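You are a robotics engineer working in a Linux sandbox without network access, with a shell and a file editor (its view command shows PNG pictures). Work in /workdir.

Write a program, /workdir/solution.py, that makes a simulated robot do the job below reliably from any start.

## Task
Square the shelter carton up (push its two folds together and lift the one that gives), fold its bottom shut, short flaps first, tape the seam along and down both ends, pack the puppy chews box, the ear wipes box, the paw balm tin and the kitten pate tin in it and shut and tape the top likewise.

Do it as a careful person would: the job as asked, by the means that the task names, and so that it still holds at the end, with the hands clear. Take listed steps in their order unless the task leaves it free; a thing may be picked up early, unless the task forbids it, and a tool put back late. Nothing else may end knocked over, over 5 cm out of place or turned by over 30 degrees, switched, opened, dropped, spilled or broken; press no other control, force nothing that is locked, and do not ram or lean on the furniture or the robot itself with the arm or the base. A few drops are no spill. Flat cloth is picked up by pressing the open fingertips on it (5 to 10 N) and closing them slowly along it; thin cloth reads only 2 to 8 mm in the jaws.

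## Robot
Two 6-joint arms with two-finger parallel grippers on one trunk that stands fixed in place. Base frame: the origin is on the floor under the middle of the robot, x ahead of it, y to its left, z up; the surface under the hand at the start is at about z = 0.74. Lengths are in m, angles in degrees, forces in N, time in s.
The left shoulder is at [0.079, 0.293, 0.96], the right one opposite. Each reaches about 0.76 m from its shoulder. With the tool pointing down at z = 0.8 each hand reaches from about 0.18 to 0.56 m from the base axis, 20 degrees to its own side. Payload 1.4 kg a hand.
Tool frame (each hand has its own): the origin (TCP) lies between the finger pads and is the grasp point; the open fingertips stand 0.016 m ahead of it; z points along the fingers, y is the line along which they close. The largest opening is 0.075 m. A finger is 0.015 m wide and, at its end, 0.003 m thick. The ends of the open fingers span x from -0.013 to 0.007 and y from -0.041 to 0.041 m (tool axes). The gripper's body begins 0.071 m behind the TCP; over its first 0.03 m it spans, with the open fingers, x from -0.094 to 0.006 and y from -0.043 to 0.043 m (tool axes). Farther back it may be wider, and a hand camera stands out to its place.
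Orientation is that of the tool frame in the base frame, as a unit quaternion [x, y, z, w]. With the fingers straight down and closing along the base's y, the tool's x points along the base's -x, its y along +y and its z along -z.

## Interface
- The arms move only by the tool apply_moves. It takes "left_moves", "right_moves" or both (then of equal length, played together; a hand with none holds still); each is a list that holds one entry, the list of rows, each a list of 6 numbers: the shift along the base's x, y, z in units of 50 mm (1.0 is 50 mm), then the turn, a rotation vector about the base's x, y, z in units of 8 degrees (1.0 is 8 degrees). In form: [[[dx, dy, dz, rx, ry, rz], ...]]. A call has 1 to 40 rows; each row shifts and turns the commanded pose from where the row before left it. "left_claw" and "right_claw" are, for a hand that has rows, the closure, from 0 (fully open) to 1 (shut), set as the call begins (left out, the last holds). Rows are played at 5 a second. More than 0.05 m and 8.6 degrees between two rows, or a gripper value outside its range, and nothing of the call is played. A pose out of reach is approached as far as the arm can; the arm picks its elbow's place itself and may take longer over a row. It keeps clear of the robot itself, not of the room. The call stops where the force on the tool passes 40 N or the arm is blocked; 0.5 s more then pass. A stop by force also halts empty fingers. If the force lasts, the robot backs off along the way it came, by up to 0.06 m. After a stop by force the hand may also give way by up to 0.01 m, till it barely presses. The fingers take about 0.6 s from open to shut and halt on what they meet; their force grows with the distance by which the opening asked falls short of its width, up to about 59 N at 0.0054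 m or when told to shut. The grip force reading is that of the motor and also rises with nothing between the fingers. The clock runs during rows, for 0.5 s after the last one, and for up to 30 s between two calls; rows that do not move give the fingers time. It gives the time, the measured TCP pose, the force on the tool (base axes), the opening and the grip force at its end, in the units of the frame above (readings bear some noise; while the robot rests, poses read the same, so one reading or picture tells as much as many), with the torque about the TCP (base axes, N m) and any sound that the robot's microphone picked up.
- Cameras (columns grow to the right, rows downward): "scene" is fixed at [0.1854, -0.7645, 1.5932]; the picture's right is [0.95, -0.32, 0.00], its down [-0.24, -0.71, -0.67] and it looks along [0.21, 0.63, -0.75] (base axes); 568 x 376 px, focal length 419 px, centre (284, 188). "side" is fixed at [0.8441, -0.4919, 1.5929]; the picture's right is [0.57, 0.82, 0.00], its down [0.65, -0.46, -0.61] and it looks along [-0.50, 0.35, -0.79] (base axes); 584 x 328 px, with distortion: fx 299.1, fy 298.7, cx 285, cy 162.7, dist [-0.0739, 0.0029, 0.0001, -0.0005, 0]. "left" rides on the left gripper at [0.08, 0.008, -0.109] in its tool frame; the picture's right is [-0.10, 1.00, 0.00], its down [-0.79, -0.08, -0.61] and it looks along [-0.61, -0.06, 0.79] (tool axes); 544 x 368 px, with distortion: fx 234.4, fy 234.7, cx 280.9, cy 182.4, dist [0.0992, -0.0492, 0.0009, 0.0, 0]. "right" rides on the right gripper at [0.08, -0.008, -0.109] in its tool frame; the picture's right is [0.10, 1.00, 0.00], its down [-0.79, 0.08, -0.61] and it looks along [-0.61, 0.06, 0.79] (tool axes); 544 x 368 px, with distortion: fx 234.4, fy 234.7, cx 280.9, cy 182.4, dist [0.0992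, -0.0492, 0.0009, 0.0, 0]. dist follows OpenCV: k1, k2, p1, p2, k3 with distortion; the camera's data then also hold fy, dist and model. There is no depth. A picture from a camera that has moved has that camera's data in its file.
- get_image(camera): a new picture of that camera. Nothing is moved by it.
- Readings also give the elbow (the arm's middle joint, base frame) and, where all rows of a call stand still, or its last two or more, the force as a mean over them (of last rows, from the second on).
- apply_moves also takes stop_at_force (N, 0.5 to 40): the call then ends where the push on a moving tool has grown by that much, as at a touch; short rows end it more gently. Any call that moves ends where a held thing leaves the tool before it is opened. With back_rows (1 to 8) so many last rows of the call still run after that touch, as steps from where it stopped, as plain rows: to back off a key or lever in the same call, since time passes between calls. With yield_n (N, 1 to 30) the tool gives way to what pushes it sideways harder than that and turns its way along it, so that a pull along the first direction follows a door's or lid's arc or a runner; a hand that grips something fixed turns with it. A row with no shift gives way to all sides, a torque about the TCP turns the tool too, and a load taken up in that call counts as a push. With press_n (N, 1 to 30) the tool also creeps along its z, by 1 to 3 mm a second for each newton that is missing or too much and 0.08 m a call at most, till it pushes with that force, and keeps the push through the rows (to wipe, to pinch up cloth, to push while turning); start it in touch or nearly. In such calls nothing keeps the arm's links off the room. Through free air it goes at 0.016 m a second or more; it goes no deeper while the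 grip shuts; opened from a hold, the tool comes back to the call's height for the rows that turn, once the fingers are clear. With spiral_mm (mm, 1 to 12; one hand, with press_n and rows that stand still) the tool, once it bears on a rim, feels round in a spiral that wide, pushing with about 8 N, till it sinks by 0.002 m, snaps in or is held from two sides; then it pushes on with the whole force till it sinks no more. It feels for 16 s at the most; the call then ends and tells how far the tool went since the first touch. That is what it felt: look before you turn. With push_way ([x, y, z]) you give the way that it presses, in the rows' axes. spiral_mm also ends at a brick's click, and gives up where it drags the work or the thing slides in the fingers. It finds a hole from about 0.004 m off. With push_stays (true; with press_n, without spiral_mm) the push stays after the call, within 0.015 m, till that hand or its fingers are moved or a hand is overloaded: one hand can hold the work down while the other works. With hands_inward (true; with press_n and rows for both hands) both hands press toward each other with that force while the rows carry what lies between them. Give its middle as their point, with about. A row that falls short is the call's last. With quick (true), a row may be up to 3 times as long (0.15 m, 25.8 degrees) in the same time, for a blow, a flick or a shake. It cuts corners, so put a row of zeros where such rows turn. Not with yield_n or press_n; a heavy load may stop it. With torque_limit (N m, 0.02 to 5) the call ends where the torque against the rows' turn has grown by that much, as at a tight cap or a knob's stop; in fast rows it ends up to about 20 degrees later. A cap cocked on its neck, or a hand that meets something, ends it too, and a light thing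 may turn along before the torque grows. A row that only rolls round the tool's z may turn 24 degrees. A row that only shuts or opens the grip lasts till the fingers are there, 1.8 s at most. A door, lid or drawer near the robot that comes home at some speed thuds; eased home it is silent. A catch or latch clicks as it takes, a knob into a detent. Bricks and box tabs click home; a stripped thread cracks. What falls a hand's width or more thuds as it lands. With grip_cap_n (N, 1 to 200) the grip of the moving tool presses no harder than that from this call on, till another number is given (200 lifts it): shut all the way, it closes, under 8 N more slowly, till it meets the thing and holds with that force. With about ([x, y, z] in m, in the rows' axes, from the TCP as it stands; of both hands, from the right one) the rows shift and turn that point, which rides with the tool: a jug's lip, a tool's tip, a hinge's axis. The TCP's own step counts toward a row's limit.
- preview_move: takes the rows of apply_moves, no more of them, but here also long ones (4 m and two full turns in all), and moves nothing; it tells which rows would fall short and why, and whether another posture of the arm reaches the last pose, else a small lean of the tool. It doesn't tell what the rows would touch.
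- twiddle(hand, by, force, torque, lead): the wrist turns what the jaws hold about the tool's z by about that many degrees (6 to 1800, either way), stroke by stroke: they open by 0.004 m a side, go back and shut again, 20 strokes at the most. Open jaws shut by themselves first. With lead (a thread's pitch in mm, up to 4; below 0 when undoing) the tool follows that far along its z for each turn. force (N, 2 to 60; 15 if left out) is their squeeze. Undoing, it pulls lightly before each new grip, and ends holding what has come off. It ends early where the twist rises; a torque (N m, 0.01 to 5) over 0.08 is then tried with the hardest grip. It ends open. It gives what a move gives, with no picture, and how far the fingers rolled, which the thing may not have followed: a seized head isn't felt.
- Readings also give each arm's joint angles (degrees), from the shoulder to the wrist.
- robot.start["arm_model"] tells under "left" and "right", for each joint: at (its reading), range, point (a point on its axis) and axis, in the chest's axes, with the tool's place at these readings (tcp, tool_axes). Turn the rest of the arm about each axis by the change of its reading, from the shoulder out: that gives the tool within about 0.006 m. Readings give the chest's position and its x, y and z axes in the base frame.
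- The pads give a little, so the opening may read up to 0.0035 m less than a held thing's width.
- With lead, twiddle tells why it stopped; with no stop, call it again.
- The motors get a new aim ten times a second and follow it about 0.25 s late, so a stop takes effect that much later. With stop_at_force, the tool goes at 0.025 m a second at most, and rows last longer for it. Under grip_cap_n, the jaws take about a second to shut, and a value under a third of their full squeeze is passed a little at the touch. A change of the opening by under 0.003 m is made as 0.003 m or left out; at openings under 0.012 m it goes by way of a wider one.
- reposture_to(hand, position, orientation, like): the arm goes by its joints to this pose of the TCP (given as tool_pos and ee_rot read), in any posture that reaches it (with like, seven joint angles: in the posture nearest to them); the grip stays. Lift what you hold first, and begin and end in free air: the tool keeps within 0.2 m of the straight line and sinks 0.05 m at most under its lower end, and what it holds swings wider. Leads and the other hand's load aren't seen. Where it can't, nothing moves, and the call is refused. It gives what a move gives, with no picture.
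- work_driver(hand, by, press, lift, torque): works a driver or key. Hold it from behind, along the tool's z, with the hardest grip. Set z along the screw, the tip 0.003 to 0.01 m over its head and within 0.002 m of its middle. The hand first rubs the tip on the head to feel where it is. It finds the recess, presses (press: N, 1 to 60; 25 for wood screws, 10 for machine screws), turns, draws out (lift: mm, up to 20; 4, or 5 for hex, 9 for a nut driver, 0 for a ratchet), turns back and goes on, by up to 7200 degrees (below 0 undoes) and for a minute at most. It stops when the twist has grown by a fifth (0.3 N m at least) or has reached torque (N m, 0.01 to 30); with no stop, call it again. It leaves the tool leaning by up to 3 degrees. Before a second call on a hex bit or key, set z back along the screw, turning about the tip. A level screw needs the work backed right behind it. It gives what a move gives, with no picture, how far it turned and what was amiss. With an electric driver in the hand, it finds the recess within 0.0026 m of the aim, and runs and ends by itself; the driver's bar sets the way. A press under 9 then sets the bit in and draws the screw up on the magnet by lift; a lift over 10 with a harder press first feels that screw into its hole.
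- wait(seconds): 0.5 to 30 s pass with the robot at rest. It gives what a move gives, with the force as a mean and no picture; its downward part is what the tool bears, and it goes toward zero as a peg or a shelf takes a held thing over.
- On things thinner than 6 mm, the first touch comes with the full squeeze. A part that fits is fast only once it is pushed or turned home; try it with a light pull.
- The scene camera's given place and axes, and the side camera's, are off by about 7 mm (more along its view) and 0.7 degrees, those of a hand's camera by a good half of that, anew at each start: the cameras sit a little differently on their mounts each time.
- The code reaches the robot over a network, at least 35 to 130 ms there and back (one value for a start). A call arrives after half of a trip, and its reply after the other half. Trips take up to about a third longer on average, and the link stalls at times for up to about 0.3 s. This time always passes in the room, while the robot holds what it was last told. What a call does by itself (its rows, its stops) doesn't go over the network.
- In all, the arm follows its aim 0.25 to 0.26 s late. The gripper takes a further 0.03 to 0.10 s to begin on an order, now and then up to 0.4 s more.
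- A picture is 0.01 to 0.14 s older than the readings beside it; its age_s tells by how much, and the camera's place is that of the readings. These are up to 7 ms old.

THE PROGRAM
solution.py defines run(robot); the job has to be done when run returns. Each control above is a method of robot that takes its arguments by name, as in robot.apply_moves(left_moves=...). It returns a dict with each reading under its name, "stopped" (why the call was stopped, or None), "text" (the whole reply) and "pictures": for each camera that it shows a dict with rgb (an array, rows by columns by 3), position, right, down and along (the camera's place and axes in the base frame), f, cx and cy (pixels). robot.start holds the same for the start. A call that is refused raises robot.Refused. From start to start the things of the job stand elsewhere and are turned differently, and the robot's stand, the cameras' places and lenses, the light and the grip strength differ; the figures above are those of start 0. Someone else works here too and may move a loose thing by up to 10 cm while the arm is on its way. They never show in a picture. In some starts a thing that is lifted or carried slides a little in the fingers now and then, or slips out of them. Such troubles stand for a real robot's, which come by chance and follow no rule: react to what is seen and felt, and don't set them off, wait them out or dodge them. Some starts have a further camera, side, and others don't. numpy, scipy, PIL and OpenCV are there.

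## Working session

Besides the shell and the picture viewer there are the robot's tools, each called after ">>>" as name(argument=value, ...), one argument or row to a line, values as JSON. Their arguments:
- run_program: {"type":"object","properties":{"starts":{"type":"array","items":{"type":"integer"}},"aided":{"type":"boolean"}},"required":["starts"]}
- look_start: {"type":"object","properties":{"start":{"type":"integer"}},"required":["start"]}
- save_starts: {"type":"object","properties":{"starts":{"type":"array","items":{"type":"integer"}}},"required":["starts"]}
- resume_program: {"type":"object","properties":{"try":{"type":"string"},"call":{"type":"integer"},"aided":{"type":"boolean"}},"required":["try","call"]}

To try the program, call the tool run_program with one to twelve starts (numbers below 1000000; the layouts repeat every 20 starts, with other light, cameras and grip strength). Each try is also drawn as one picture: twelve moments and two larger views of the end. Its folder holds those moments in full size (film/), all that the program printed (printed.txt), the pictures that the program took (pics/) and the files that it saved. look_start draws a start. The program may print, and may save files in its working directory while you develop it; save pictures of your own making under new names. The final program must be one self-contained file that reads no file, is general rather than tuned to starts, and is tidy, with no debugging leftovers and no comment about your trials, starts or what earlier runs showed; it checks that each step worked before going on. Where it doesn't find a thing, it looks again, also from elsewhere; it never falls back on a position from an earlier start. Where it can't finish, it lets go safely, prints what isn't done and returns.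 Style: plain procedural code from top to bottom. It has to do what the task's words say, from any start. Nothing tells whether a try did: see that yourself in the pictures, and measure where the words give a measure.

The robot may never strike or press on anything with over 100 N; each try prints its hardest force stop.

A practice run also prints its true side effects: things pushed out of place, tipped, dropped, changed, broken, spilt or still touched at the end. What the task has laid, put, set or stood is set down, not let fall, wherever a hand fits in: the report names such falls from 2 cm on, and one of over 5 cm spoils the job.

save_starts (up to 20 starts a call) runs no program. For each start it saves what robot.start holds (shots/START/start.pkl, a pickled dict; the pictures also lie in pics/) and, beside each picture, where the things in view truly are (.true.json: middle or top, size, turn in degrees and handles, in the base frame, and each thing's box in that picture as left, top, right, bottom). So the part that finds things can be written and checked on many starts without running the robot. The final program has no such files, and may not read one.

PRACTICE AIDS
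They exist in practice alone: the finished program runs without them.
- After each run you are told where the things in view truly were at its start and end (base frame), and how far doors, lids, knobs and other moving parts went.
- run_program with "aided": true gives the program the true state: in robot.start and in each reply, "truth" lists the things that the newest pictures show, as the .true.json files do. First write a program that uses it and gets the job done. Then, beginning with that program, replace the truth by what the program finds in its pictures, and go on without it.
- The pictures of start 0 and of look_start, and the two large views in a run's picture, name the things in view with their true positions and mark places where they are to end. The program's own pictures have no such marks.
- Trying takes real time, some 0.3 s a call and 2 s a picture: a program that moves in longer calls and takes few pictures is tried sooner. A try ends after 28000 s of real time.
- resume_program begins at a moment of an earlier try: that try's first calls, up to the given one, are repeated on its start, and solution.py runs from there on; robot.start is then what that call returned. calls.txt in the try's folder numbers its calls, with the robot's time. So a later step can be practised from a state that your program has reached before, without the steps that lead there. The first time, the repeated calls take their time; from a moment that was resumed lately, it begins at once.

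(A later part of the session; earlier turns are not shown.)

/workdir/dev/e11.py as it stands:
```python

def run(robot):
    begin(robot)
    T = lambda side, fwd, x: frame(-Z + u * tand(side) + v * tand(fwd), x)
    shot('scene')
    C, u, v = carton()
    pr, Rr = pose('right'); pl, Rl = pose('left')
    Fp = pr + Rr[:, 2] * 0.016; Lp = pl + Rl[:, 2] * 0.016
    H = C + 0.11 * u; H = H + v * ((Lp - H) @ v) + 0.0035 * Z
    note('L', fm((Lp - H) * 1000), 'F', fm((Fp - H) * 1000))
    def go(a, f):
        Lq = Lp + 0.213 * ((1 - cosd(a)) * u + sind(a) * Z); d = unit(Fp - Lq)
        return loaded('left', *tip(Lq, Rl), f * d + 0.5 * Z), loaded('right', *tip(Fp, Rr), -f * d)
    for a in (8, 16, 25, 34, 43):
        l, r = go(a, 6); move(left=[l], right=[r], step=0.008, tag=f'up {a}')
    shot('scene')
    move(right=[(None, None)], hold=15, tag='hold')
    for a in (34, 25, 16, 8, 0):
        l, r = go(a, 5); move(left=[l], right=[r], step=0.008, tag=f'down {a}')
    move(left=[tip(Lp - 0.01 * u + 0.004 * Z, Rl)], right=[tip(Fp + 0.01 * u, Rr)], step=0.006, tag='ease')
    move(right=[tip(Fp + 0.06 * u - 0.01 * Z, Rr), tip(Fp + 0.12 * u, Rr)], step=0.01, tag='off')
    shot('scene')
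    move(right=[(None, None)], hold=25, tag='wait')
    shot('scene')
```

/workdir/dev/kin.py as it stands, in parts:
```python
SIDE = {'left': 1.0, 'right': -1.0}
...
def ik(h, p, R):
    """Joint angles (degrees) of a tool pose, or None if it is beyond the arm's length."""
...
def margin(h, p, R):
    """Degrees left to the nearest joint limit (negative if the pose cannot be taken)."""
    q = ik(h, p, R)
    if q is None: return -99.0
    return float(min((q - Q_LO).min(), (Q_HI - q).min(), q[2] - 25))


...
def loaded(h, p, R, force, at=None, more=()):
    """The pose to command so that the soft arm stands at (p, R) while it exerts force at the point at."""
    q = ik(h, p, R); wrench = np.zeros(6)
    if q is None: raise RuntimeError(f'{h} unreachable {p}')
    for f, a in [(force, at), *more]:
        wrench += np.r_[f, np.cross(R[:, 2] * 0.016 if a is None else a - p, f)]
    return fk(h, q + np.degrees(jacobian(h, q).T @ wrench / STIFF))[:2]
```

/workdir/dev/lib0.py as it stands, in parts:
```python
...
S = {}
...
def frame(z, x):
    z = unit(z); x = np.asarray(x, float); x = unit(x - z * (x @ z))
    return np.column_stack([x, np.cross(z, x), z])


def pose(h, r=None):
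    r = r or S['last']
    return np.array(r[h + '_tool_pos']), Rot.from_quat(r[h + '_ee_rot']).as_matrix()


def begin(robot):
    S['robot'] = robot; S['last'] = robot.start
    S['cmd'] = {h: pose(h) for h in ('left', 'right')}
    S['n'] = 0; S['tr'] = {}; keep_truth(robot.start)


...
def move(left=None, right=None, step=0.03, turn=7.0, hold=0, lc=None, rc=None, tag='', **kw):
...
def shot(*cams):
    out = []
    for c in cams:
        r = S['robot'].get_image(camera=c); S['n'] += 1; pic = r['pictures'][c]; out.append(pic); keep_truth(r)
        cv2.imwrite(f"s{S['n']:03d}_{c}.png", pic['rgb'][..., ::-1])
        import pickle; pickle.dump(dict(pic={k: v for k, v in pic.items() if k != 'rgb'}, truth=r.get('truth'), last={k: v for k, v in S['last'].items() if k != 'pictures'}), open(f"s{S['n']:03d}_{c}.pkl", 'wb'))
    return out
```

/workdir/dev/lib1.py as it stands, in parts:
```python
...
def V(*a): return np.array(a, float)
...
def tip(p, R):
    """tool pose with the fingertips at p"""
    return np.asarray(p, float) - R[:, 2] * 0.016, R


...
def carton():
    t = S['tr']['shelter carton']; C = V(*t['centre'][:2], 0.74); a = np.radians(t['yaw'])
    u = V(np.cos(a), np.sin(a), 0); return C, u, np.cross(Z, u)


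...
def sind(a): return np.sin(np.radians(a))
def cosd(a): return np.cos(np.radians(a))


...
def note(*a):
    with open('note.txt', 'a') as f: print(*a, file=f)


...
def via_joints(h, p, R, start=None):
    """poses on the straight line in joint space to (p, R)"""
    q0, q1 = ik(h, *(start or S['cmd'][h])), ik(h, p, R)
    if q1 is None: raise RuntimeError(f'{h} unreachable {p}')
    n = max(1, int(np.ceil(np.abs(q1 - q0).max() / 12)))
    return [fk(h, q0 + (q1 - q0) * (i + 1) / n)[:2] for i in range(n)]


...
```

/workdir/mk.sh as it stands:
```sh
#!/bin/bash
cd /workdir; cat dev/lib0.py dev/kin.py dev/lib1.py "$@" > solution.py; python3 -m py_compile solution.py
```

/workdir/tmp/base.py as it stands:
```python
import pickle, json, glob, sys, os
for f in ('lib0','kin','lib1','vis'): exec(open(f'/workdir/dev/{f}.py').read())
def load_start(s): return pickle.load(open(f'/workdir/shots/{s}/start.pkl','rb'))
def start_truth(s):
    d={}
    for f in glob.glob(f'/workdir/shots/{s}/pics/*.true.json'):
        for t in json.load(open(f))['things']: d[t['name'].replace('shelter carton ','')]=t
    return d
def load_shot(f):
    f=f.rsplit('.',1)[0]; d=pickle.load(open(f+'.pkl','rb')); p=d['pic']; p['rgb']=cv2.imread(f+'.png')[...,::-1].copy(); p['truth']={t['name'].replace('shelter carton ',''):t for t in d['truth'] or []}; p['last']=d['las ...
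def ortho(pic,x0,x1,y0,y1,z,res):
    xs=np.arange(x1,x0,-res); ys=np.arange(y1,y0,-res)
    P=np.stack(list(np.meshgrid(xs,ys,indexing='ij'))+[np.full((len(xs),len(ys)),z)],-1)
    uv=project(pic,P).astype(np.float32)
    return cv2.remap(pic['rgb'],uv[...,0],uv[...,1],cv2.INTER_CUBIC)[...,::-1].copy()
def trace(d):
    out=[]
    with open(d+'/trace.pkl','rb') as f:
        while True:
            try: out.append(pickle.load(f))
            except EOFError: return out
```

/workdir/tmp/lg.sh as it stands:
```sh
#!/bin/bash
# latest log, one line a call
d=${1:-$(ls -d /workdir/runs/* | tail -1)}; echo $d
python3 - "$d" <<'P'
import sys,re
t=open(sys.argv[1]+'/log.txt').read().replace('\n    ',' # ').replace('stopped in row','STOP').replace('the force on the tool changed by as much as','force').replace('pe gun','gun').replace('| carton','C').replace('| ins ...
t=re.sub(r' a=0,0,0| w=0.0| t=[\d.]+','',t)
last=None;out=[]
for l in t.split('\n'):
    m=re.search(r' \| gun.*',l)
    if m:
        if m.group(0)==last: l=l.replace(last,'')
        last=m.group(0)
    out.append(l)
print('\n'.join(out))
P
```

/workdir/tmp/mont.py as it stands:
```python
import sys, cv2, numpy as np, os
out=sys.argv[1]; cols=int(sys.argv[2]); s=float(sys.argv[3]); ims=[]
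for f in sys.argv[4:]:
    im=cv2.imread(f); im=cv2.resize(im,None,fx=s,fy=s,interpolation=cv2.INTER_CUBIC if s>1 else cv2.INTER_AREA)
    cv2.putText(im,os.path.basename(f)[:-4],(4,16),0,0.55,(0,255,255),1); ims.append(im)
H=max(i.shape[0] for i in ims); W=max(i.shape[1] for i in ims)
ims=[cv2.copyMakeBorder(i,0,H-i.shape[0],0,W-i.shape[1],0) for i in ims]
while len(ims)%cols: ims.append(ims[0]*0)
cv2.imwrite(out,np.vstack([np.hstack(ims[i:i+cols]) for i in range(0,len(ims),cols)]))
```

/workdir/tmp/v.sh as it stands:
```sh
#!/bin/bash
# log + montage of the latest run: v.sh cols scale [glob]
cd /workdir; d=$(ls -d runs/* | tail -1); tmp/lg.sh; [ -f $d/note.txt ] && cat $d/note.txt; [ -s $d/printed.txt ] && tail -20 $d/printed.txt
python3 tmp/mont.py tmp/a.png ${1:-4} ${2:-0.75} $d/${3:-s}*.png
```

```bash
cd /workdir
cat >> dev/lib1.py <<'E'


def clamp_tool(h, centre, u, psi, gap, beta=55, flip=1):
    """open hand whose two fingertips stand gap off the short wall of a carton with this centre"""
    n = u * SIDE[h]; v = np.cross(Z, u); r = sind(psi) * v + cosd(psi) * Z
    R = frame(r * cosd(beta) + n * sind(beta), -n * flip)
    return tip(centre - n * (0.1135 + gap), R)
E
cat > tmp/t.py <<'E'
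exec(open('/workdir/tmp/base.py').read())
u=V(0,-1,0)
for beta in (50,60):
  print('beta',beta)
  for x in (0.3,0.4,0.5):
    for y in (-0.2,-0.1,0.0):
        out=f'x{x} y{y}: '
        for z in (0.82,0.89):
            ok=[psi for psi in range(60,280,5) if min(margin(h,*clamp_tool(h,V(x,y,z),u,psi,0,beta)) for h in SIDE)>4]
            out+=f' z{z}: {ok[0] if ok else None}-{ok[-1] if ok else None} ({len(ok)})'
        print(out)
for psi in (110,150,200,220):
    print(psi,[np.round(ik(h,*clamp_tool(h,V(.41,-.15,.87),u,psi,0,55))) for h in SIDE])
E
python3 tmp/t.py
```

```text
beta 50
x0.3 y-0.2:  z0.82: None-None (0) z0.89: None-None (0)
x0.3 y-0.1:  z0.82: 145-225 (17) z0.89: 130-210 (17)
x0.3 y0.0:  z0.82: 150-235 (18) z0.89: 140-225 (18)
x0.4 y-0.2:  z0.82: None-None (0) z0.89: None-None (0)
x0.4 y-0.1:  z0.82: 120-205 (18) z0.89: 110-200 (19)
x0.4 y0.0:  z0.82: 125-220 (20) z0.89: 110-210 (21)
x0.5 y-0.2:  z0.82: 100-180 (4) z0.89: 95-110 (4)
x0.5 y-0.1:  z0.82: 110-190 (17) z0.89: 100-185 (18)
x0.5 y0.0:  z0.82: 110-200 (19) z0.89: 100-195 (20)
beta 60
x0.3 y-0.2:  z0.82: None-None (0) z0.89: None-None (0)
x0.3 y-0.1:  z0.82: 180-220 (9) z0.89: 180-205 (6)
x0.3 y0.0:  z0.82: 150-240 (19) z0.89: 140-230 (19)
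x0.4 y-0.2:  z0.82: None-None (0) z0.89: None-None (0)
x0.4 y-0.1:  z0.82: 125-205 (17) z0.89: 110-195 (18)
x0.4 y0.0:  z0.82: 125-220 (20) z0.89: 110-215 (22)
x0.5 y-0.2:  z0.82: None-None (0) z0.89: None-None (0)
x0.5 y-0.1:  z0.82: 110-190 (17) z0.89: 100-185 (18)
x0.5 y0.0:  z0.82: 110-205 (20) z0.89: 100-200 (21)
110 [array([ 44.,  35., 145., -78.,  78., -76.]), array([ -22.,   19.,  157.,  -40.,   16., -118.])]
150 [array([ 37.,  20., 128., -23.,  61., -53.]), array([ -17.,   14.,  126.,   36.,   30., -121.])]
200 [array([ 28.,  40.,  85.,  33.,  35., -40.]), array([ -12.,   46.,   76.,   92.,   41., -108.])]
220 [array([ 26.,  56.,  61.,  60.,  26., -41.]), array([ -11.,   64.,   50.,  115.,   43., -103.])]
```

```bash
cd /workdir && cat > tmp/t.py <<'E'
exec(open('/workdir/tmp/base.py').read())
u=V(0,-1,0)
def rng(h,c,beta,flip):
    ok=[psi for psi in range(40,300,4) if margin(h,*clamp_tool(h,c,u,psi,0,beta,flip))>4]
    return f'{ok[0]}-{ok[-1]}' if ok else '-'
for h,flip,betas in (('left',1,(50,60,70)),('right',-1,(30,45,60)),('right',1,(50,60))):
  for beta in betas:
    print(h,flip,beta,' | '.join(f'x{x} '+' '.join(rng(h,V(x,y,0.87),beta,flip) for y in (-0.2,-0.1,0.0)) for x in (0.3,0.4,0.5)))
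E
python3 tmp/t.py
```

```text
left 1 50 x0.3 108-256 116-244 140-228 | x0.4 100-224 112-224 116-212 | x0.5 92-188 100-200 104-196
left 1 60 x0.3 112-260 124-252 144-236 | x0.4 104-252 112-236 116-216 | x0.5 92-204 100-208 104-200
left 1 70 x0.3 120-268 132-252 144-240 | x0.4 108-276 116-252 116-224 | x0.5 88-228 100-224 100-204
right -1 30 x0.3 96-208 136-220 140-224 | x0.4 100-196 108-204 112-212 | x0.5 96-184 100-192 104-196
right -1 45 x0.3 96-204 120-220 140-236 | x0.4 96-192 104-208 112-216 | x0.5 92-176 96-192 100-200
right -1 60 x0.3 104-196 104-224 120-244 | x0.4 100-180 100-208 108-224 | x0.5 104-164 92-188 92-208
right 1 50 x0.3 88-96 136-212 140-228 | x0.4 - 112-200 116-212 | x0.5 96-108 104-188 104-196
right 1 60 x0.3 92-100 176-212 144-236 | x0.4 - 104-200 116-216 | x0.5 - 100-184 104-200
```

```bash
cd /workdir && python3 - <<'E'
s=open('dev/lib1.py').read()
s=s.replace("return tip(centre - n * (0.1135 + gap), R)","return tip(centre - n * (0.1135 + gap + cosd(beta) * (0.013 if flip > 0 else 0.007)), R)")
open('dev/lib1.py','w').write(s)
E
cat > dev/e12.py <<'E'

def run(robot):
    begin(robot)
    shot('scene')
    C, u, v = carton(); th = S['tr']['left wall']['now']
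    c = C + 0.075 * cosd(th) * u + 0.0785 * Z
    par = {'left': (55, 1, 108), 'right': (45, -1, 103)}
    def hands(c, a, gap, f=0):
        out = {}
        for h, (beta, flip, psi) in par.items():
            p = clamp_tool(h, c, u, psi + a, gap, beta, flip)
            out[h] = loaded(h, *p, f * SIDE[h] * u + (0.5 * Z if f else 0)) if f else p
        return out
    pl, Rl = pose('left')
    move(left=[(pl - 0.03 * u + 0.12 * Z, Rl)], tag='up')
    a = hands(c + 0.08 * Z, 0, 0.05)
    move(**{h: via_joints(h, *a[h]) for h in SIDE}, lc=0, rc=0, tag='pre')
    c = c + 0.008 * Z
    move(**{h: [hands(c, 0, 0.03)[h]] for h in SIDE}, tag='beside')
    move(**{h: [hands(c, 0, 0.0)[h], hands(c, 0, 0, 8)[h]] for h in SIDE}, step=0.008, tag='clamp')
    shot('scene')
    top = V(c[0], c[1], 0.74 + 0.165)
    move(**{h: [hands(c + 0.03 * Z, 0, 0, 8)[h], hands(c + 0.06 * Z, 15, 0, 8)[h]] + [hands(top, a, 0, 8)[h] for a in (30, 40)] for h in SIDE}, step=0.015, turn=5, tag='lift')
    shot('scene')
    move(**{h: [hands(top, a, 0, 8)[h] for a in (50, 60, 70, 80)] + [hands(top - 0.025 * Z, 90, 0, 8)[h]] for h in SIDE}, step=0.015, turn=5, tag='turn')
    shot('scene')
    end = top - 0.039 * Z
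    move(**{h: [hands(end, 90, 0, 8)[h]] for h in SIDE}, step=0.005, tag='down')
    move(**{h: [hands(end, 90, 0)[h], hands(end, 90, 0.03)[h]] for h in SIDE}, step=0.008, tag='open')
    shot('scene', 'left', 'right')
E
./mk.sh dev/e12.py && tail -1 runs/021_start13/calls.txt && python3 tmp/dry.py runs/021_start13 37
```

```text
37 56.1 s get_imageTraceback (most recent call last):
  File "/workdir/tmp/dry.py", line 29, in <module>
    g=runpy.run_path('/workdir/solution.py'); g['run'](Mock(st))
                                              ~~~~~~~~^^^^^^^^^^
  File "/workdir/solution.py", line 299, in run
    move(**{h: [hands(c, 0, 0.03)[h]] for h in SIDE}, tag='beside')
    ~~~~^^^^^^^^^^^^^^^^^^^^^^^^^^^^^^^^^^^^^^^^^^^^^^^^^^^^^^^^^^^
  File "/workdir/solution.py", line 77, in move
    if margin(h, p, R) < 0.5: raise RuntimeError(f'{tag} {h} unreachable {p} {ik(h,p,R)}')
                              ^^^^^^^^^^^^^^^^^^^^^^^^^^^^^^^^^^^^^^^^^^^^^^^^^^^^^^^^^^^^
RuntimeError: beside left unreachable [ 0.4013 -0.0019  0.8533] [ 41.4358  41.1523 147.5972 -88.1926  75.3382 -77.7965]
```

```bash
cd /workdir && cat >> dev/lib1.py <<'E'


def best_clamp(h, u, path, psis=range(92, 136, 4)):
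    """(beta, flip, psi) that keeps the arm farthest from its limits along path [(centre, angle, gap)]"""
    options = [(b, 1, p) for b in (52, 60, 68) for p in psis] + [(b, -1, p) for b in (32, 42, 52) for p in psis]
    score = lambda o: min(margin(h, *clamp_tool(h, c, u, o[2] + a, gap, o[0], o[1])) for c, a, gap in path)
    best = max(options, key=score); note(h, best, round(score(best), 1))
    return best
E
python3 - <<'E'
s=open('dev/e12.py').read()
s=s.replace("""    par = {'left': (55, 1, 108), 'right': (45, -1, 103)}
""","""    top = V(c[0], c[1], 0.74 + 0.165)
    par = {h: best_clamp(h, u, [(c, 0, 0.03), (c, 0, 0), (top, 45, 0), (top, 80, 0), (top - 0.039 * Z, 90, 0), (top - 0.039 * Z, 90, 0.03)]) for h in SIDE}
""")
open('dev/e12.py','w').write(s)
s=open('tmp/dry.py').read()
s+="\nif os.path.exists('note.txt') and '-n' in sys.argv: print(open('note.txt').read())\n"
open('tmp/dry.py','w').write(s)
E
./mk.sh dev/e12.py && python3 tmp/dry.py runs/021_start13 37 -n
```

```text
dry ok; min margin 7.0
left (52, 1, 128) 21.8
right (42, -1, 100) 5.7
```

>>> resume_program(
  try="021_start13",
  call=37,
  aided=true,
)

```text
start 13: the program ran to its end; ended at 80 s after 15 calls; force stops 0; side effects: shelter carton back is still touched; picture: runs/022_start13/film.png
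truly, at the start (base frame, m): shelter carton middle [0.405, -0.136, 0.742], turned -86.0 degrees; puppy chews box middle [0.353, 0.031, 0.757], turned -100.0 degrees; shelter carton inside top [0.361, -0.139, 0.818], turned -86.0 degrees; ear wipes box middle [0.434, 0.219, 0.753], turned -98.0 degrees; paw balm tin middle [0.369, 0.136, 0.755], turned 14.0 degrees; kitten pate tin middle [0.464, 0.13, 0.757], turned -68.0 degrees; shelter carton left bottom flap middle [0.318, -0.107, 0.748], turned to 0.0 degrees (shut 90.0, open 0.0); shelter carton front bottom flap middle [0.317, -0.142, 0.742], turned to 0.0 degrees (shut 90.0, open 0.0); shelter carton left wall middle [0.403, -0.101, 0.748], turned to 2.0 degrees (shut 90.0, open 0.0); keeper cap middle [0.291, 0.468, 0.749], turned -93.0 degrees; treat tube middle [0.278, 0.326, 0.781], turned -83.0 degrees; shelter carton back bottom flap middle [0.327, -0.292, 0.751], turned to 0.0 degrees (shut 90.0, open 0.0); shelter carton left top flap middle [0.487, -0.095, 0.748], turned to 0.0 degrees (shut 90.0, open 0.0); shelter carton front top flap middle [0.494, -0.13, 0.742], turned to 0.0 degrees (shut 90.0, open 0.0); treat tube middle [0.388, 0.329, 0.781], turned -80.0 degrees; shelter carton back wall middle [0.415, -0.286, 0.751], turned to 178.0 degrees (shut 90.0, open 0.0)
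truly, at the end (base frame, m): shelter carton middle [0.401, -0.124, 0.742], turned -91.0 degrees; puppy chews box middle [0.353, 0.031, 0.757], turned -100.0 degrees; shelter carton inside top [0.357, -0.123, 0.819], turned -91.0 degrees; ear wipes box middle [0.434, 0.219, 0.753], turned -98.0 degrees; paw balm tin middle [0.369, 0.136, 0.755], turned 14.0 degrees; kitten pate tin middle [0.464, 0.13, 0.757], turned -68.0 degrees; shelter carton left wall middle [0.402, -0.064, 0.799], turned to 46.1 degrees (shut 90.0, open 0.0); shelter carton right wall middle [0.398, -0.287, 0.796], turned to 46.1 degrees (shut 90.0, open 0.0); shelter carton back wall middle [0.399, -0.228, 0.854], turned to 133.9 degrees (shut 90.0, open 0.0); shelter carton left top flap middle [0.487, -0.066, 0.799], turned to 0.0 degrees (shut 90.0, open 0.0); shelter carton right top flap middle [0.483, -0.289, 0.796], turned to -0.0 degrees (shut 90.0, open 0.0); shelter carton back top flap middle [0.488, -0.229, 0.854], turned to 0.0 degrees (shut 90.0, open 0.0); shelter carton left bottom flap middle [0.317, -0.063, 0.799], turned to 0.0 degrees (shut 90.0, open 0.0); shelter carton right bottom flap middle [0.313, -0.286, 0.796], turned to -0.0 degrees (shut 90.0, open 0.0); shelter carton back bottom flap middle [0.31, -0.226, 0.854], turned to 0.0 degrees (shut 90.0, open 0.0); shelter carton front top flap middle [0.49, -0.125, 0.742], turned to 0.0 degrees (shut 90.0, open 0.0)
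truly, parts that move: shelter carton left bottom flap turns from 90 (shut) to 0 (open) degrees: 0 at the start, 0 to 0 on the way, 0 at the end; shelter carton front bottom flap turns from 90 (shut) to 0 (open) degrees: 0 at the start, 0 to 0.5 on the way, 0.5 at the end; shelter carton left wall turns from 90 (shut) to 0 (open) degrees: 2 at the start, 2 to 135 on the way, 46.1 at the end; shelter carton back bottom flap turns from 90 (shut) to 0 (open) degrees: 0 at the start, 0 to 0 on the way, 0 at the end; shelter carton left top flap turns from 90 (shut) to 0 (open) degrees: 0 at the start, 0 to 0 on the way, 0 at the end; shelter carton front top flap turns from 90 (shut) to 0 (open) degrees: 0 at the start, 0 to 0 on the way, 0 at the end; shelter carton back wall turns from 90 (shut) to 0 (open) degrees: 178 at the start, 45 to 178 on the way, 133.9 at the end; shelter carton right wall turns from 90 (shut) to 0 (open) degrees: 92.2 at the start, 46.1 to 135 on the way, 46.1 at the end
```

```bash
cd /workdir && tmp/v.sh 3 0.75
```

```text
/workdir/runs/022_start13
[2] up  | l 418,18,880 e=1,-1,0 F=2,0,-1 m=55 # bw=105.2 lw=74.8 rw=74.8 C 410,-153,742 y-90 0 | gun 456,-536,769 y9 0
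[3] pre  | l 403,12,904 e=1,1,0 F=1,0,0 w=74.9 m=31 | r 398,-352,899 e=0,0,-2 F=0,0,0 w=74.6 m=10 # bw=105.2 lw=74.8 rw=74.8 C 410,-153,742 y-90 0
[4] beside  | l 403,-7,833 e=1,2,0 F=-1,0,0 w=74.9 m=27 | r 398,-334,828 e=0,-2,0 a=0,0,1 F=-2,0,1 w=74.6 m=11 # bw=105.2 lw=74.8 rw=74.8 C 410,-153,742 y-90 0
[5] clamp  | l 403,-43,840 e=8,14,-9 a=2,1,4 F=-1,8,0 w=74.9 m=27 | r 394,-301,829 e=5,-8,-3 a=-1,1,-2 F=0,-7,-1 w=74.6 m=11 # bw=90.6 lw=89.4 rw=89.4 C 408,-171,742 y-91 0
[7] lift  | l 408,-56,932 e=0,1,1 a=0,-1,1 F=-2,0,0 w=74.9 m=51 | r 396,-294,923 e=-1,-2,1 F=-1,1,1 w=74.6 m=30 # bw=105.5 lw=74.5 rw=74.5 C 401,-125,742 y-91 0
[9] turn  | l 419,-51,898 e=1,0,1 F=-3,2,-1 w=74.9 m=23 | r 410,-293,903 e=-1,-1,0 F=0,0,0 w=74.6 m=7 # bw=117.4 lw=62.6 rw=62.6 C 401,-124,742 y-91 0
[11] down  | l 418,-51,885 e=-1,0,2 F=0,0,1 w=74.9 m=23 | r 410,-293,891 e=-1,-1,2 F=0,0,1 w=74.6 m=9 # bw=126.4 lw=53.6 rw=53.6 C 401,-124,742 y-91 0
[12] open  | l 416,-9,873 e=0,0,-1 a=0,0,1 F=2,-1,0 w=74.9 m=24 | r 411,-333,878 e=-1,-1,0 a=1,0,0 F=-1,1,1 w=74.6 m=7 # bw=133.9 lw=46.1 rw=46.1 C 401,-124,742 y-91 0

left (52, 1, 128) 21.8
right (42, -1, 100) 5.7
```

View /workdir/tmp/a.png

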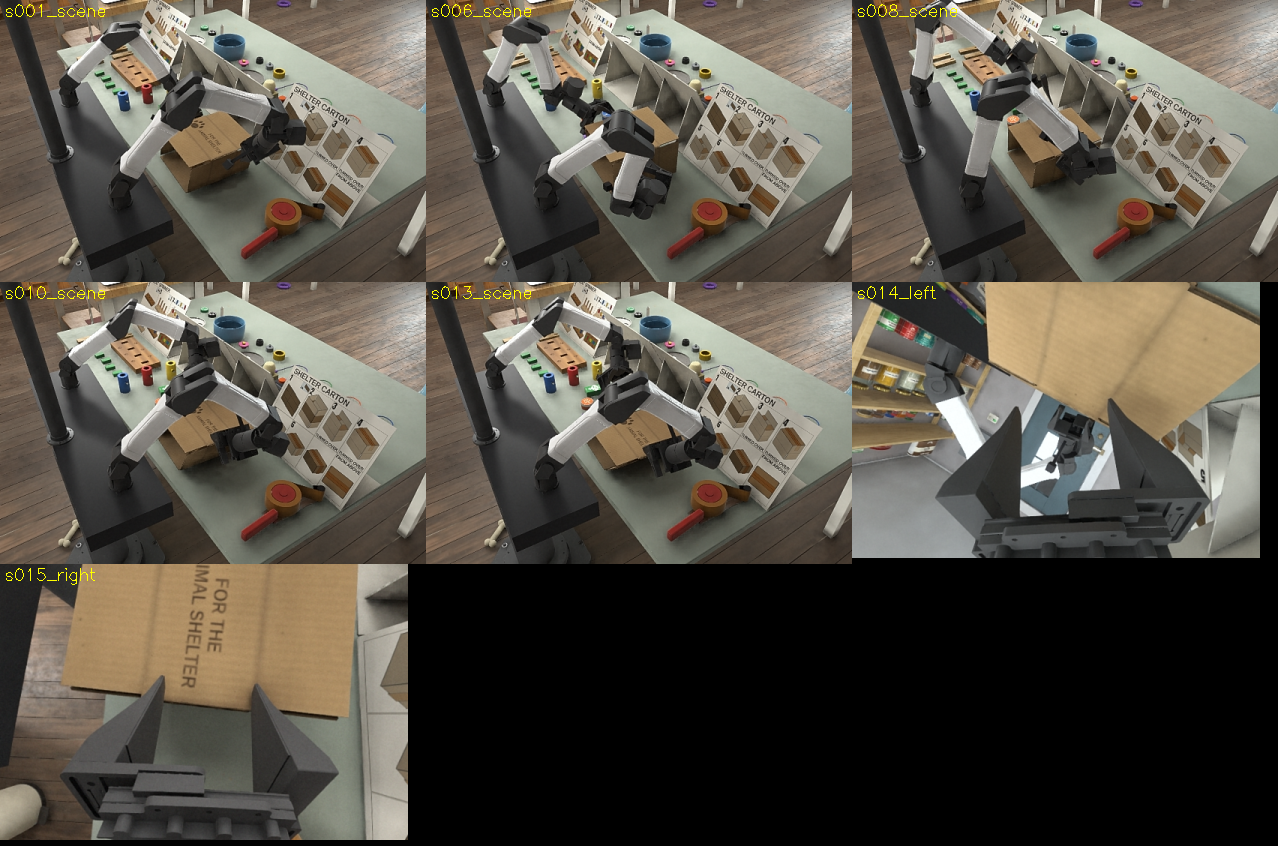

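```bash
cd /workdir && ls runs/022_start13/film; tail -16 runs/022_start13/calls.txt; python3 tmp/up.py 2>&1 | head -3; cat tmp/up.py tmp/mont.py; python3 - <<'E'
exec(open('tmp/base.py').read())
for e in trace('runs/022_start13')[3:5]:
    for h in SIDE:
        p,R=pose(h,e['r']); print(e['tag'],h,[np.round(p+R@V(x,y,0.016),4) for x in ((-0.013,) if h=='left' else (0.007,)) for y in (-.039,.039)], e['r'][h+'_ft_torque'])
E
```

```text
00_23s.png
01_28s.png
02_37s.png
03_50s.png
04_56s.png
05_56s.png
06_56s.png
07_65s.png
08_68s.png
09_76s.png
10_79s.png
11_80s.png
37 56.1 s get_image
38 56.3 s get_image
39 58.1 s apply_moves
40 64.5 s apply_moves
41 65.8 s apply_moves
42 68.2 s apply_moves
43 68.4 s get_image
44 71.9 s apply_moves
45 72.1 s get_image
46 75.9 s apply_moves
47 76.1 s get_image
48 77.4 s apply_moves
49 79.3 s apply_moves
50 79.5 s get_image
51 79.7 s get_image
52 79.8 s get_image
Traceback (most recent call last):
  File "/workdir/tmp/up.py", line 2, in <module>
    src,dst=sys.argv[1],sys.argv[2]; s=float(sys.argv[3]) if len(sys.argv)>3 else 2.5
import sys, cv2
src,dst=sys.argv[1],sys.argv[2]; s=float(sys.argv[3]) if len(sys.argv)>3 else 2.5
im=cv2.imread(src)
if len(sys.argv)>4:
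    x0,y0,x1,y1=map(int,sys.argv[4:8]); im=im[y0:y1,x0:x1]
cv2.imwrite(dst,cv2.resize(im,None,fx=s,fy=s,interpolation=cv2.INTER_CUBIC))
import sys, cv2, numpy as np, os
out=sys.argv[1]; cols=int(sys.argv[2]); s=float(sys.argv[3]); ims=[]
for f in sys.argv[4:]:
    im=cv2.imread(f); im=cv2.resize(im,None,fx=s,fy=s,interpolation=cv2.INTER_CUBIC if s>1 else cv2.INTER_AREA)
    cv2.putText(im,os.path.basename(f)[:-4],(4,16),0,0.55,(0,255,255),1); ims.append(im)
H=max(i.shape[0] for i in ims); W=max(i.shape[1] for i in ims)
ims=[cv2.copyMakeBorder(i,0,H-i.shape[0],0,W-i.shape[1],0) for i in ims]
while len(ims)%cols: ims.append(ims[0]*0)
cv2.imwrite(out,np.vstack([np.hstack(ims[i:i+cols]) for i in range(0,len(ims),cols)]))
clamp left [array([ 0.379 , -0.064 ,  0.8093]), array([ 0.4261, -0.0627,  0.8715])] [-0.04, -0.01, 0.07]
clamp right [array([ 0.3925, -0.2838,  0.79  ]), array([ 0.408 , -0.2852,  0.8665])] [0.25, 0.01, -0.04]
lift left [array([ 0.3696, -0.075 ,  0.9239]), array([ 0.445 , -0.0769,  0.9437])] [-0.02, -0.01, -0.03]
lift right [array([ 0.3697, -0.2765,  0.894 ]), array([ 0.4303, -0.2789,  0.9431])] [0.03, 0.0, -0.02]
```

```bash
cd /workdir && cat > dev/e13.py <<'E'

def run(robot):
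    begin(robot)
    u = V(0, -1, 0)
    base = {h: pose(h) for h in SIDE}
    for dz in (0, 0.006, 0.012, 0.02, 0.03, 0.04):
        move(**{h: [loaded(h, base[h][0] + dz * Z, base[h][1], 8 * SIDE[h] * u + 0.5 * Z)] for h in SIDE}, step=0.008, tag=f'lift {dz}')
        if dz in (0, 0.02, 0.04): shot('left', 'right')
E
./mk.sh dev/e13.py
```

```text
(no output)
```

>>> resume_program(
  try="022_start13",
  call=42,
  aided=true,
)

```text
start 13: the program ran to its end; ended at 76 s after 12 calls; force stops 0; side effects: shelter carton right is still touched; shelter carton left is still touched; picture: runs/023_start13/film.png
truly, at the start (base frame, m): shelter carton middle [0.405, -0.136, 0.742], turned -86.0 degrees; puppy chews box middle [0.353, 0.031, 0.757], turned -100.0 degrees; shelter carton inside top [0.361, -0.139, 0.818], turned -86.0 degrees; ear wipes box middle [0.434, 0.219, 0.753], turned -98.0 degrees; paw balm tin middle [0.369, 0.136, 0.755], turned 14.0 degrees; kitten pate tin middle [0.464, 0.13, 0.757], turned -68.0 degrees; shelter carton left bottom flap middle [0.318, -0.107, 0.748], turned to 0.0 degrees (shut 90.0, open 0.0); shelter carton front bottom flap middle [0.317, -0.142, 0.742], turned to 0.0 degrees (shut 90.0, open 0.0); shelter carton left wall middle [0.403, -0.101, 0.748], turned to 2.0 degrees (shut 90.0, open 0.0); keeper cap middle [0.291, 0.468, 0.749], turned -93.0 degrees; treat tube middle [0.278, 0.326, 0.781], turned -83.0 degrees; shelter carton back bottom flap middle [0.327, -0.292, 0.751], turned to 0.0 degrees (shut 90.0, open 0.0); shelter carton left top flap middle [0.487, -0.095, 0.748], turned to 0.0 degrees (shut 90.0, open 0.0); shelter carton front top flap middle [0.494,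 -0.13, 0.742], turned to 0.0 degrees (shut 90.0, open 0.0); treat tube middle [0.388, 0.329, 0.781], turned -80.0 degrees; shelter carton back wall middle [0.415, -0.286, 0.751], turned to 178.0 degrees (shut 90.0, open 0.0)
truly, at the end (base frame, m): shelter carton middle [0.39, -0.116, 0.762], turned -85.0 degrees; puppy chews box middle [0.352, 0.031, 0.757], turned -100.0 degrees; shelter carton inside top [0.351, -0.112, 0.842], turned -85.0 degrees; ear wipes box middle [0.434, 0.219, 0.753], turned -98.0 degrees; paw balm tin middle [0.369, 0.136, 0.755], turned 14.0 degrees; kitten pate tin middle [0.464, 0.13, 0.757], turned -68.0 degrees; shelter carton right wall middle [0.409, -0.27, 0.833], turned to 48.6 degrees (shut 90.0, open 0.0); shelter carton right bottom flap middle [0.324, -0.277, 0.84], turned to -0.0 degrees (shut 90.0, open 0.0); shelter carton left wall middle [0.388, -0.048, 0.815], turned to 48.6 degrees (shut 90.0, open 0.0); shelter carton back wall middle [0.408, -0.202, 0.886], turned to 131.4 degrees (shut 90.0, open 0.0); shelter carton back bottom flap middle [0.319, -0.21, 0.894], turned to 0.0 degrees (shut 90.0, open 0.0); shelter carton left bottom flap middle [0.304, -0.056, 0.823], turned to 0.0 degrees (shut 90.0, open 0.0); shelter carton right top flap middle [0.493, -0.263, 0.826], turned to -0.0 degrees (shut 90.0, open 0.0); shelter carton left top flap middle [0.473, -0.041, 0.808], turned to 0.0 degrees (shut 90.0, open 0.0); shelter carton back top flap middle [0.496, -0.195, 0.879], turned to 0.0 degrees (shut 90.0, open 0.0); shelter carton front bottom flap middle [0.301, -0.123, 0.77], turned to 0.5 degrees (shut 90.0, open 0.0)
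truly, parts that move: shelter carton left bottom flap turns from 90 (shut) to 0 (open) degrees: 0 at the start, 0 to 0 on the way, 0 at the end; shelter carton front bottom flap turns from 90 (shut) to 0 (open) degrees: 0 at the start, 0 to 0.5 on the way, 0.5 at the end; shelter carton left wall turns from 90 (shut) to 0 (open) degrees: 2 at the start, 2 to 90 on the way, 48.6 at the end; shelter carton back bottom flap turns from 90 (shut) to 0 (open) degrees: 0 at the start, 0 to 0 on the way, 0 at the end; shelter carton left top flap turns from 90 (shut) to 0 (open) degrees: 0 at the start, 0 to 0 on the way, 0 at the end; shelter carton front top flap turns from 90 (shut) to 0 (open) degrees: 0 at the start, 0 to 0.3 on the way, 0.3 at the end; shelter carton back wall turns from 90 (shut) to 0 (open) degrees: 178 at the start, 90 to 178 on the way, 131.4 at the end; shelter carton right wall turns from 90 (shut) to 0 (open) degrees: 74.8 at the start, 48.2 to 90 on the way, 48.6 at the end
```

```bash
cd /workdir && tmp/v.sh 2 0.8
```

```text
/workdir/runs/023_start13
[1] lift 0  | l 404,-46,843 e=8,13,-12 a=3,1,5 F=2,14,-1 w=74.9 m=27 | r 392,-299,830 e=8,-7,-3 a=-1,0,-3 F=0,-14,0 w=74.6 m=9 # bw=90.4 lw=89.6 rw=89.6 C 408,-173,742 y-91 0
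[4] lift 0.006  | l 405,-46,849 e=9,13,-12 a=3,1,5 F=0,15,0 w=74.9 m=28 | r 392,-300,835 e=8,-8,-4 a=-1,0,-3 F=0,-14,0 w=74.6 m=10 # bw=90.4 lw=89.6 rw=89.6 C 408,-173,742 y-91 0
[5] lift 0.012  | l 405,-46,855 e=9,13,-12 a=3,1,5 F=1,13,0 w=74.9 m=30 | r 392,-300,842 e=8,-8,-3 a=-1,0,-3 F=0,-12,-1 w=74.6 m=11 # bw=90.4 lw=89.6 rw=89.6 C 408,-173,742 y-91 0
[6] lift 0.02  | l 403,-48,861 e=7,12,-13 a=3,1,4 F=0,13,0 w=74.9 m=31 | r 393,-300,850 e=8,-8,-3 a=-2,-1,-3 F=0,-12,-2 w=74.6 m=13 # bw=90.0 lw=90.0 rw=90.0 C 411,-174,742 y-88 0
[9] lift 0.03  | l 399,-49,869 e=3,10,-16 a=4,1,2 F=0,12,-1 w=74.9 m=34 | r 394,-300,859 e=10,-7,-4 a=-3,-2,-3 F=1,-12,-1 w=74.6 m=13 # bw=92.7 lw=87.3 rw=87.3 C 414,-170,743 y-85 1
[10] lift 0.04  | l 392,-67,894 e=-4,-7,0 a=0,0,-2 F=0,3,0 w=74.9 m=34 | r 384,-291,871 e=0,1,-2 a=-1,-2,1 F=1,-2,-2 w=74.6 m=11 # bw=131.8 lw=48.2 rw=48.2 C 389,-116,765 y-85 8
```

View /workdir/tmp/a.png

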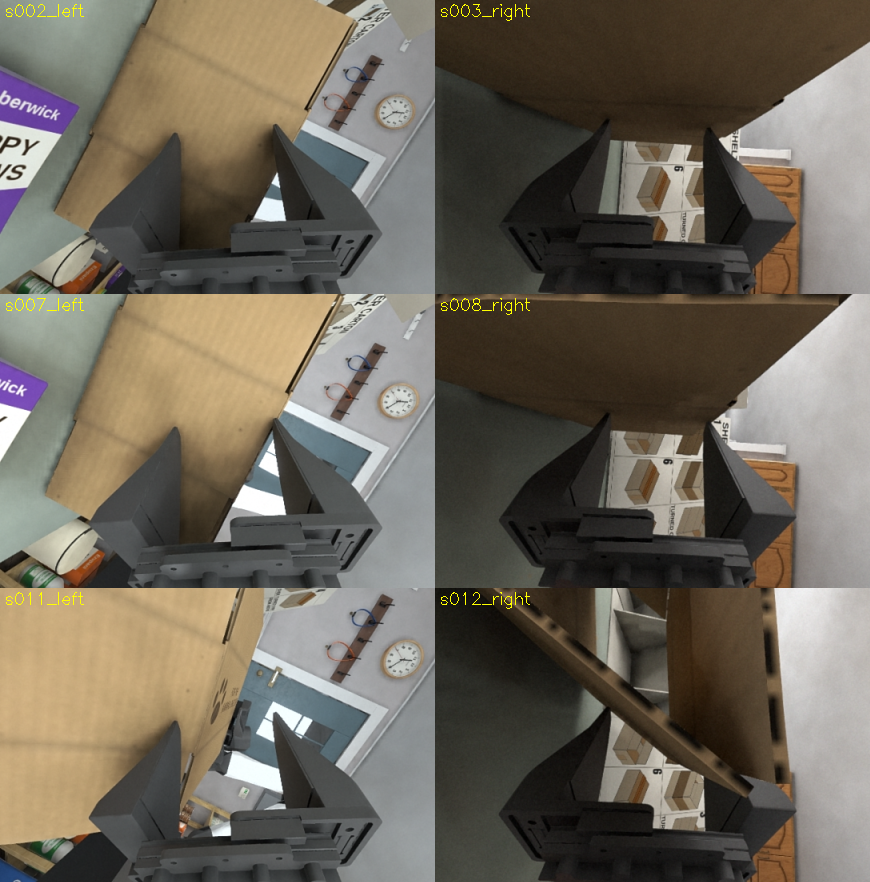

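```bash
cd /workdir
cat > dev/e14.py <<'E'

def run(robot):
    begin(robot)
    C, u, v = carton()
    for name, P, R in [('carton vert', C + 0.08 * u + 0.013 * Z, frame(-Z, -v)), ('carton +x', C + 0.08 * u + 0.013 * Z, frame(-Z - 0.7 * v, -v)), ('carton y', C + 0.08 * u + 0.013 * Z, frame(-Z - 0.7 * u, -v)), ('table', C + 0.3 * u - 0.1 * v, frame(-Z, -v))]:
        move(right=[tip(P + 0.05 * Z, R)], rc=1, tag=name)
        move(right=[tip(P, R), loaded('right', *tip(P, R), -12 * Z)], step=0.015, tag='press')
        move(right=[loaded('right', *tip(P + 0.035 * v, R), -12 * Z)], step=0.007, tag='drag')
        move(right=[loaded('right', *tip(P, R), -12 * Z)], step=0.007, tag='back')
        move(right=[tip(P + 0.05 * Z, R)], tag='up')
E
./mk.sh dev/e14.py; python3 tmp/dry.py 13
```

```text
Traceback (most recent call last):
  File "/workdir/tmp/dry.py", line 29, in <module>
    g=runpy.run_path('/workdir/solution.py'); g['run'](Mock(st))
                                              ~~~~~~~~^^^^^^^^^^
  File "/workdir/solution.py", line 294, in run
    move(right=[tip(P + 0.05 * Z, R)], rc=1, tag=name)
    ~~~~^^^^^^^^^^^^^^^^^^^^^^^^^^^^^^^^^^^^^^^^^^^^^^
  File "/workdir/solution.py", line 77, in move
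    if margin(h, p, R) < 0.5: raise RuntimeError(f'{tag} {h} unreachable {p} {ik(h,p,R)}')
                              ^^^^^^^^^^^^^^^^^^^^^^^^^^^^^^^^^^^^^^^^^^^^^^^^^^^^^^^^^^^^
RuntimeError: carton +x right unreachable [ 0.4179 -0.2153  0.8167] [11.0718 70.5524 42.2338 95.0265 86.6873  6.2514]
```

>>> run_program(
  starts=[13],
  aided=true,
)

```text
start 13: the program crashed; ended at 8 s after 5 calls; force stops 0; side effects: none; picture: runs/024_start13/film.png
truly, at the start (base frame, m): shelter carton middle [0.405, -0.136, 0.742], turned -86.0 degrees; puppy chews box middle [0.353, 0.031, 0.757], turned -100.0 degrees; shelter carton inside top [0.361, -0.139, 0.818], turned -86.0 degrees; ear wipes box middle [0.434, 0.219, 0.753], turned -98.0 degrees; paw balm tin middle [0.369, 0.136, 0.755], turned 14.0 degrees; kitten pate tin middle [0.464, 0.13, 0.757], turned -68.0 degrees; shelter carton left bottom flap middle [0.318, -0.107, 0.748], turned to 0.0 degrees (shut 90.0, open 0.0); shelter carton front bottom flap middle [0.317, -0.142, 0.742], turned to 0.0 degrees (shut 90.0, open 0.0); shelter carton left wall middle [0.403, -0.101, 0.748], turned to 2.0 degrees (shut 90.0, open 0.0); keeper cap middle [0.291, 0.468, 0.749], turned -93.0 degrees; treat tube middle [0.278, 0.326, 0.781], turned -83.0 degrees; shelter carton back bottom flap middle [0.327, -0.292, 0.751], turned to 0.0 degrees (shut 90.0, open 0.0); shelter carton left top flap middle [0.487, -0.095, 0.748], turned to 0.0 degrees (shut 90.0, open 0.0); shelter carton front top flap middle [0.494, -0.13, 0.742], turned to 0.0 degrees (shut 90.0, open 0.0); treat tube middle [0.388, 0.329, 0.781], turned -80.0 degrees; shelter carton back wall middle [0.415, -0.286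, 0.751], turned to 178.0 degrees (shut 90.0, open 0.0)
truly, at the end (base frame, m): shelter carton middle [0.42, -0.135, 0.742], turned -85.0 degrees; puppy chews box middle [0.353, 0.031, 0.757], turned -100.0 degrees; shelter carton inside top [0.376, -0.139, 0.818], turned -85.0 degrees; ear wipes box middle [0.434, 0.219, 0.753], turned -98.0 degrees; paw balm tin middle [0.369, 0.136, 0.755], turned 14.0 degrees; kitten pate tin middle [0.464, 0.13, 0.757], turned -68.0 degrees; shelter carton back wall middle [0.433, -0.284, 0.751], turned to 178.0 degrees (shut 90.0, open 0.0); shelter carton back bottom flap middle [0.344, -0.292, 0.751], turned to 0.0 degrees (shut 90.0, open 0.0); shelter carton right wall middle [0.436, -0.319, 0.744], turned to 2.0 degrees (shut 90.0, open 0.0); shelter carton front bottom flap middle [0.332, -0.142, 0.742], turned to 0.0 degrees (shut 90.0, open 0.0); shelter carton left wall middle [0.417, -0.1, 0.748], turned to 2.0 degrees (shut 90.0, open 0.0); shelter carton back top flap middle [0.521, -0.277, 0.751], turned to 0.0 degrees (shut 90.0, open 0.0); shelter carton left bottom flap middle [0.333, -0.107, 0.748], turned to 0.0 degrees (shut 90.0, open 0.0); shelter carton front top flap middle [0.509, -0.128, 0.742], turned to 0.0 degrees (shut 90.0, open 0.0); shelter carton left top flap middle [0.502, -0.093, 0.748], turned to 0.0 degrees (shut 90.0, open 0.0); keeper cap middle [0.291, 0.468, 0.749], turned -93.0 degrees
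truly, parts that move: shelter carton left bottom flap turns from 90 (shut) to 0 (open) degrees: 0 at the start, 0 to 0 on the way, 0 at the end; shelter carton front bottom flap turns from 90 (shut) to 0 (open) degrees: 0 at the start, 0 to 0 on the way, 0 at the end; shelter carton left wall turns from 90 (shut) to 0 (open) degrees: 2 at the start, 2 to 2 on the way, 2 at the end; shelter carton back bottom flap turns from 90 (shut) to 0 (open) degrees: 0 at the start, 0 to 0 on the way, 0 at the end; shelter carton left top flap turns from 90 (shut) to 0 (open) degrees: 0 at the start, 0 to 0 on the way, 0 at the end; shelter carton front top flap turns from 90 (shut) to 0 (open) degrees: 0 at the start, 0 to 0 on the way, 0 at the end; shelter carton back wall turns from 90 (shut) to 0 (open) degrees: 178 at the start, 178 to 178 on the way, 178 at the end; shelter carton right wall turns from 90 (shut) to 0 (open) degrees: 2 at the start, 2 to 2 on the way, 2 at the end
Traceback (most recent call last):
  File "solution.py", line 294, in run
    move(right=[tip(P + 0.05 * Z, R)], rc=1, tag=name)
    ~~~~^^^^^^^^^^^^^^^^^^^^^^^^^^^^^^^^^^^^^^^^^^^^^^
  File "solution.py", line 77, in move
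    if margin(h, p, R) < 0.5: raise RuntimeError(f'{tag} {h} unreachable {p} {ik(h,p,R)}')
                              ^^^^^^^^^^^^^^^^^^^^^^^^^^^^^^^^^^^^^^^^^^^^^^^^^^^^^^^^^^^^
RuntimeError: carton +x right unreachable [ 0.4179 -0.2153  0.8167] [11.0718 70.5524 42.2338 95.0265 86.6873  6.2514]
```

```bash
cd /workdir && tmp/lg.sh | grep -v ' up '
```

```text
/workdir/runs/024_start13
[1] carton vert  | r 410,-216,819 e=-1,0,0 F=0,0,0 m=38 # bw=178.0 lw=2.0 rw=2.0 C 405,-136,742 y-86 0
[2] press  | r 413,-216,768 e=-3,0,5 a=0,1,0 F=1,0,14 m=48 # bw=178.0 lw=2.0 rw=2.0 C 405,-136,742 y-86 0
[3] drag  | r 429,-216,768 e=-21,-3,7 a=-1,5,0 F=-4,0,6 m=39 # bw=178.0 lw=2.0 rw=2.0 C 418,-135,742 y-85 0
[4] back  | r 428,-214,768 e=12,2,5 a=0,-3,0 F=4,1,14 m=51 # bw=178.0 lw=2.0 rw=2.0 C 421,-135,742 y-85 0
```

```bash
cd /workdir && cat > dev/e14.py <<'E'

def run(robot):
    begin(robot)
    for name, claw, zz, xx, dd in [('+x open', 0, V(0.9, 0, -1), V(-1, 0, 0), V(0, 1, 0)), ('-x open', 0, V(0, 0.75, -1), V(0, 1, 0), V(1, 0, 0)), ('y shut', 1, V(0.1, 0.6, -1), V(-1, 0, 0), V(1, 0, 0)), ('vert open', 0, V(0, 0, -1), V(-1, 0, 0), V(0, 1, 0))]:
        C, u, v = carton()
        P = C + 0.08 * u + 0.018 * Z; R = frame(zz, xx)
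        move(right=[tip(P + 0.05 * Z, R)], rc=claw, tag='up')
        move(right=[tip(P, R), loaded('right', *tip(P, R), -8 * Z)], step=0.015, tag=name)
        move(right=[loaded('right', *tip(P + 0.03 * dd, R), -8 * Z)], step=0.007, tag='drag')
        move(right=[loaded('right', *tip(P - 0.02 * dd, R), -8 * Z)], step=0.007, tag='back')
        move(right=[tip(P + 0.05 * Z, R)], tag='up')
E
./mk.sh dev/e14.py; python3 tmp/dry.py 13
```

```text
dry ok; min margin 27.0
```

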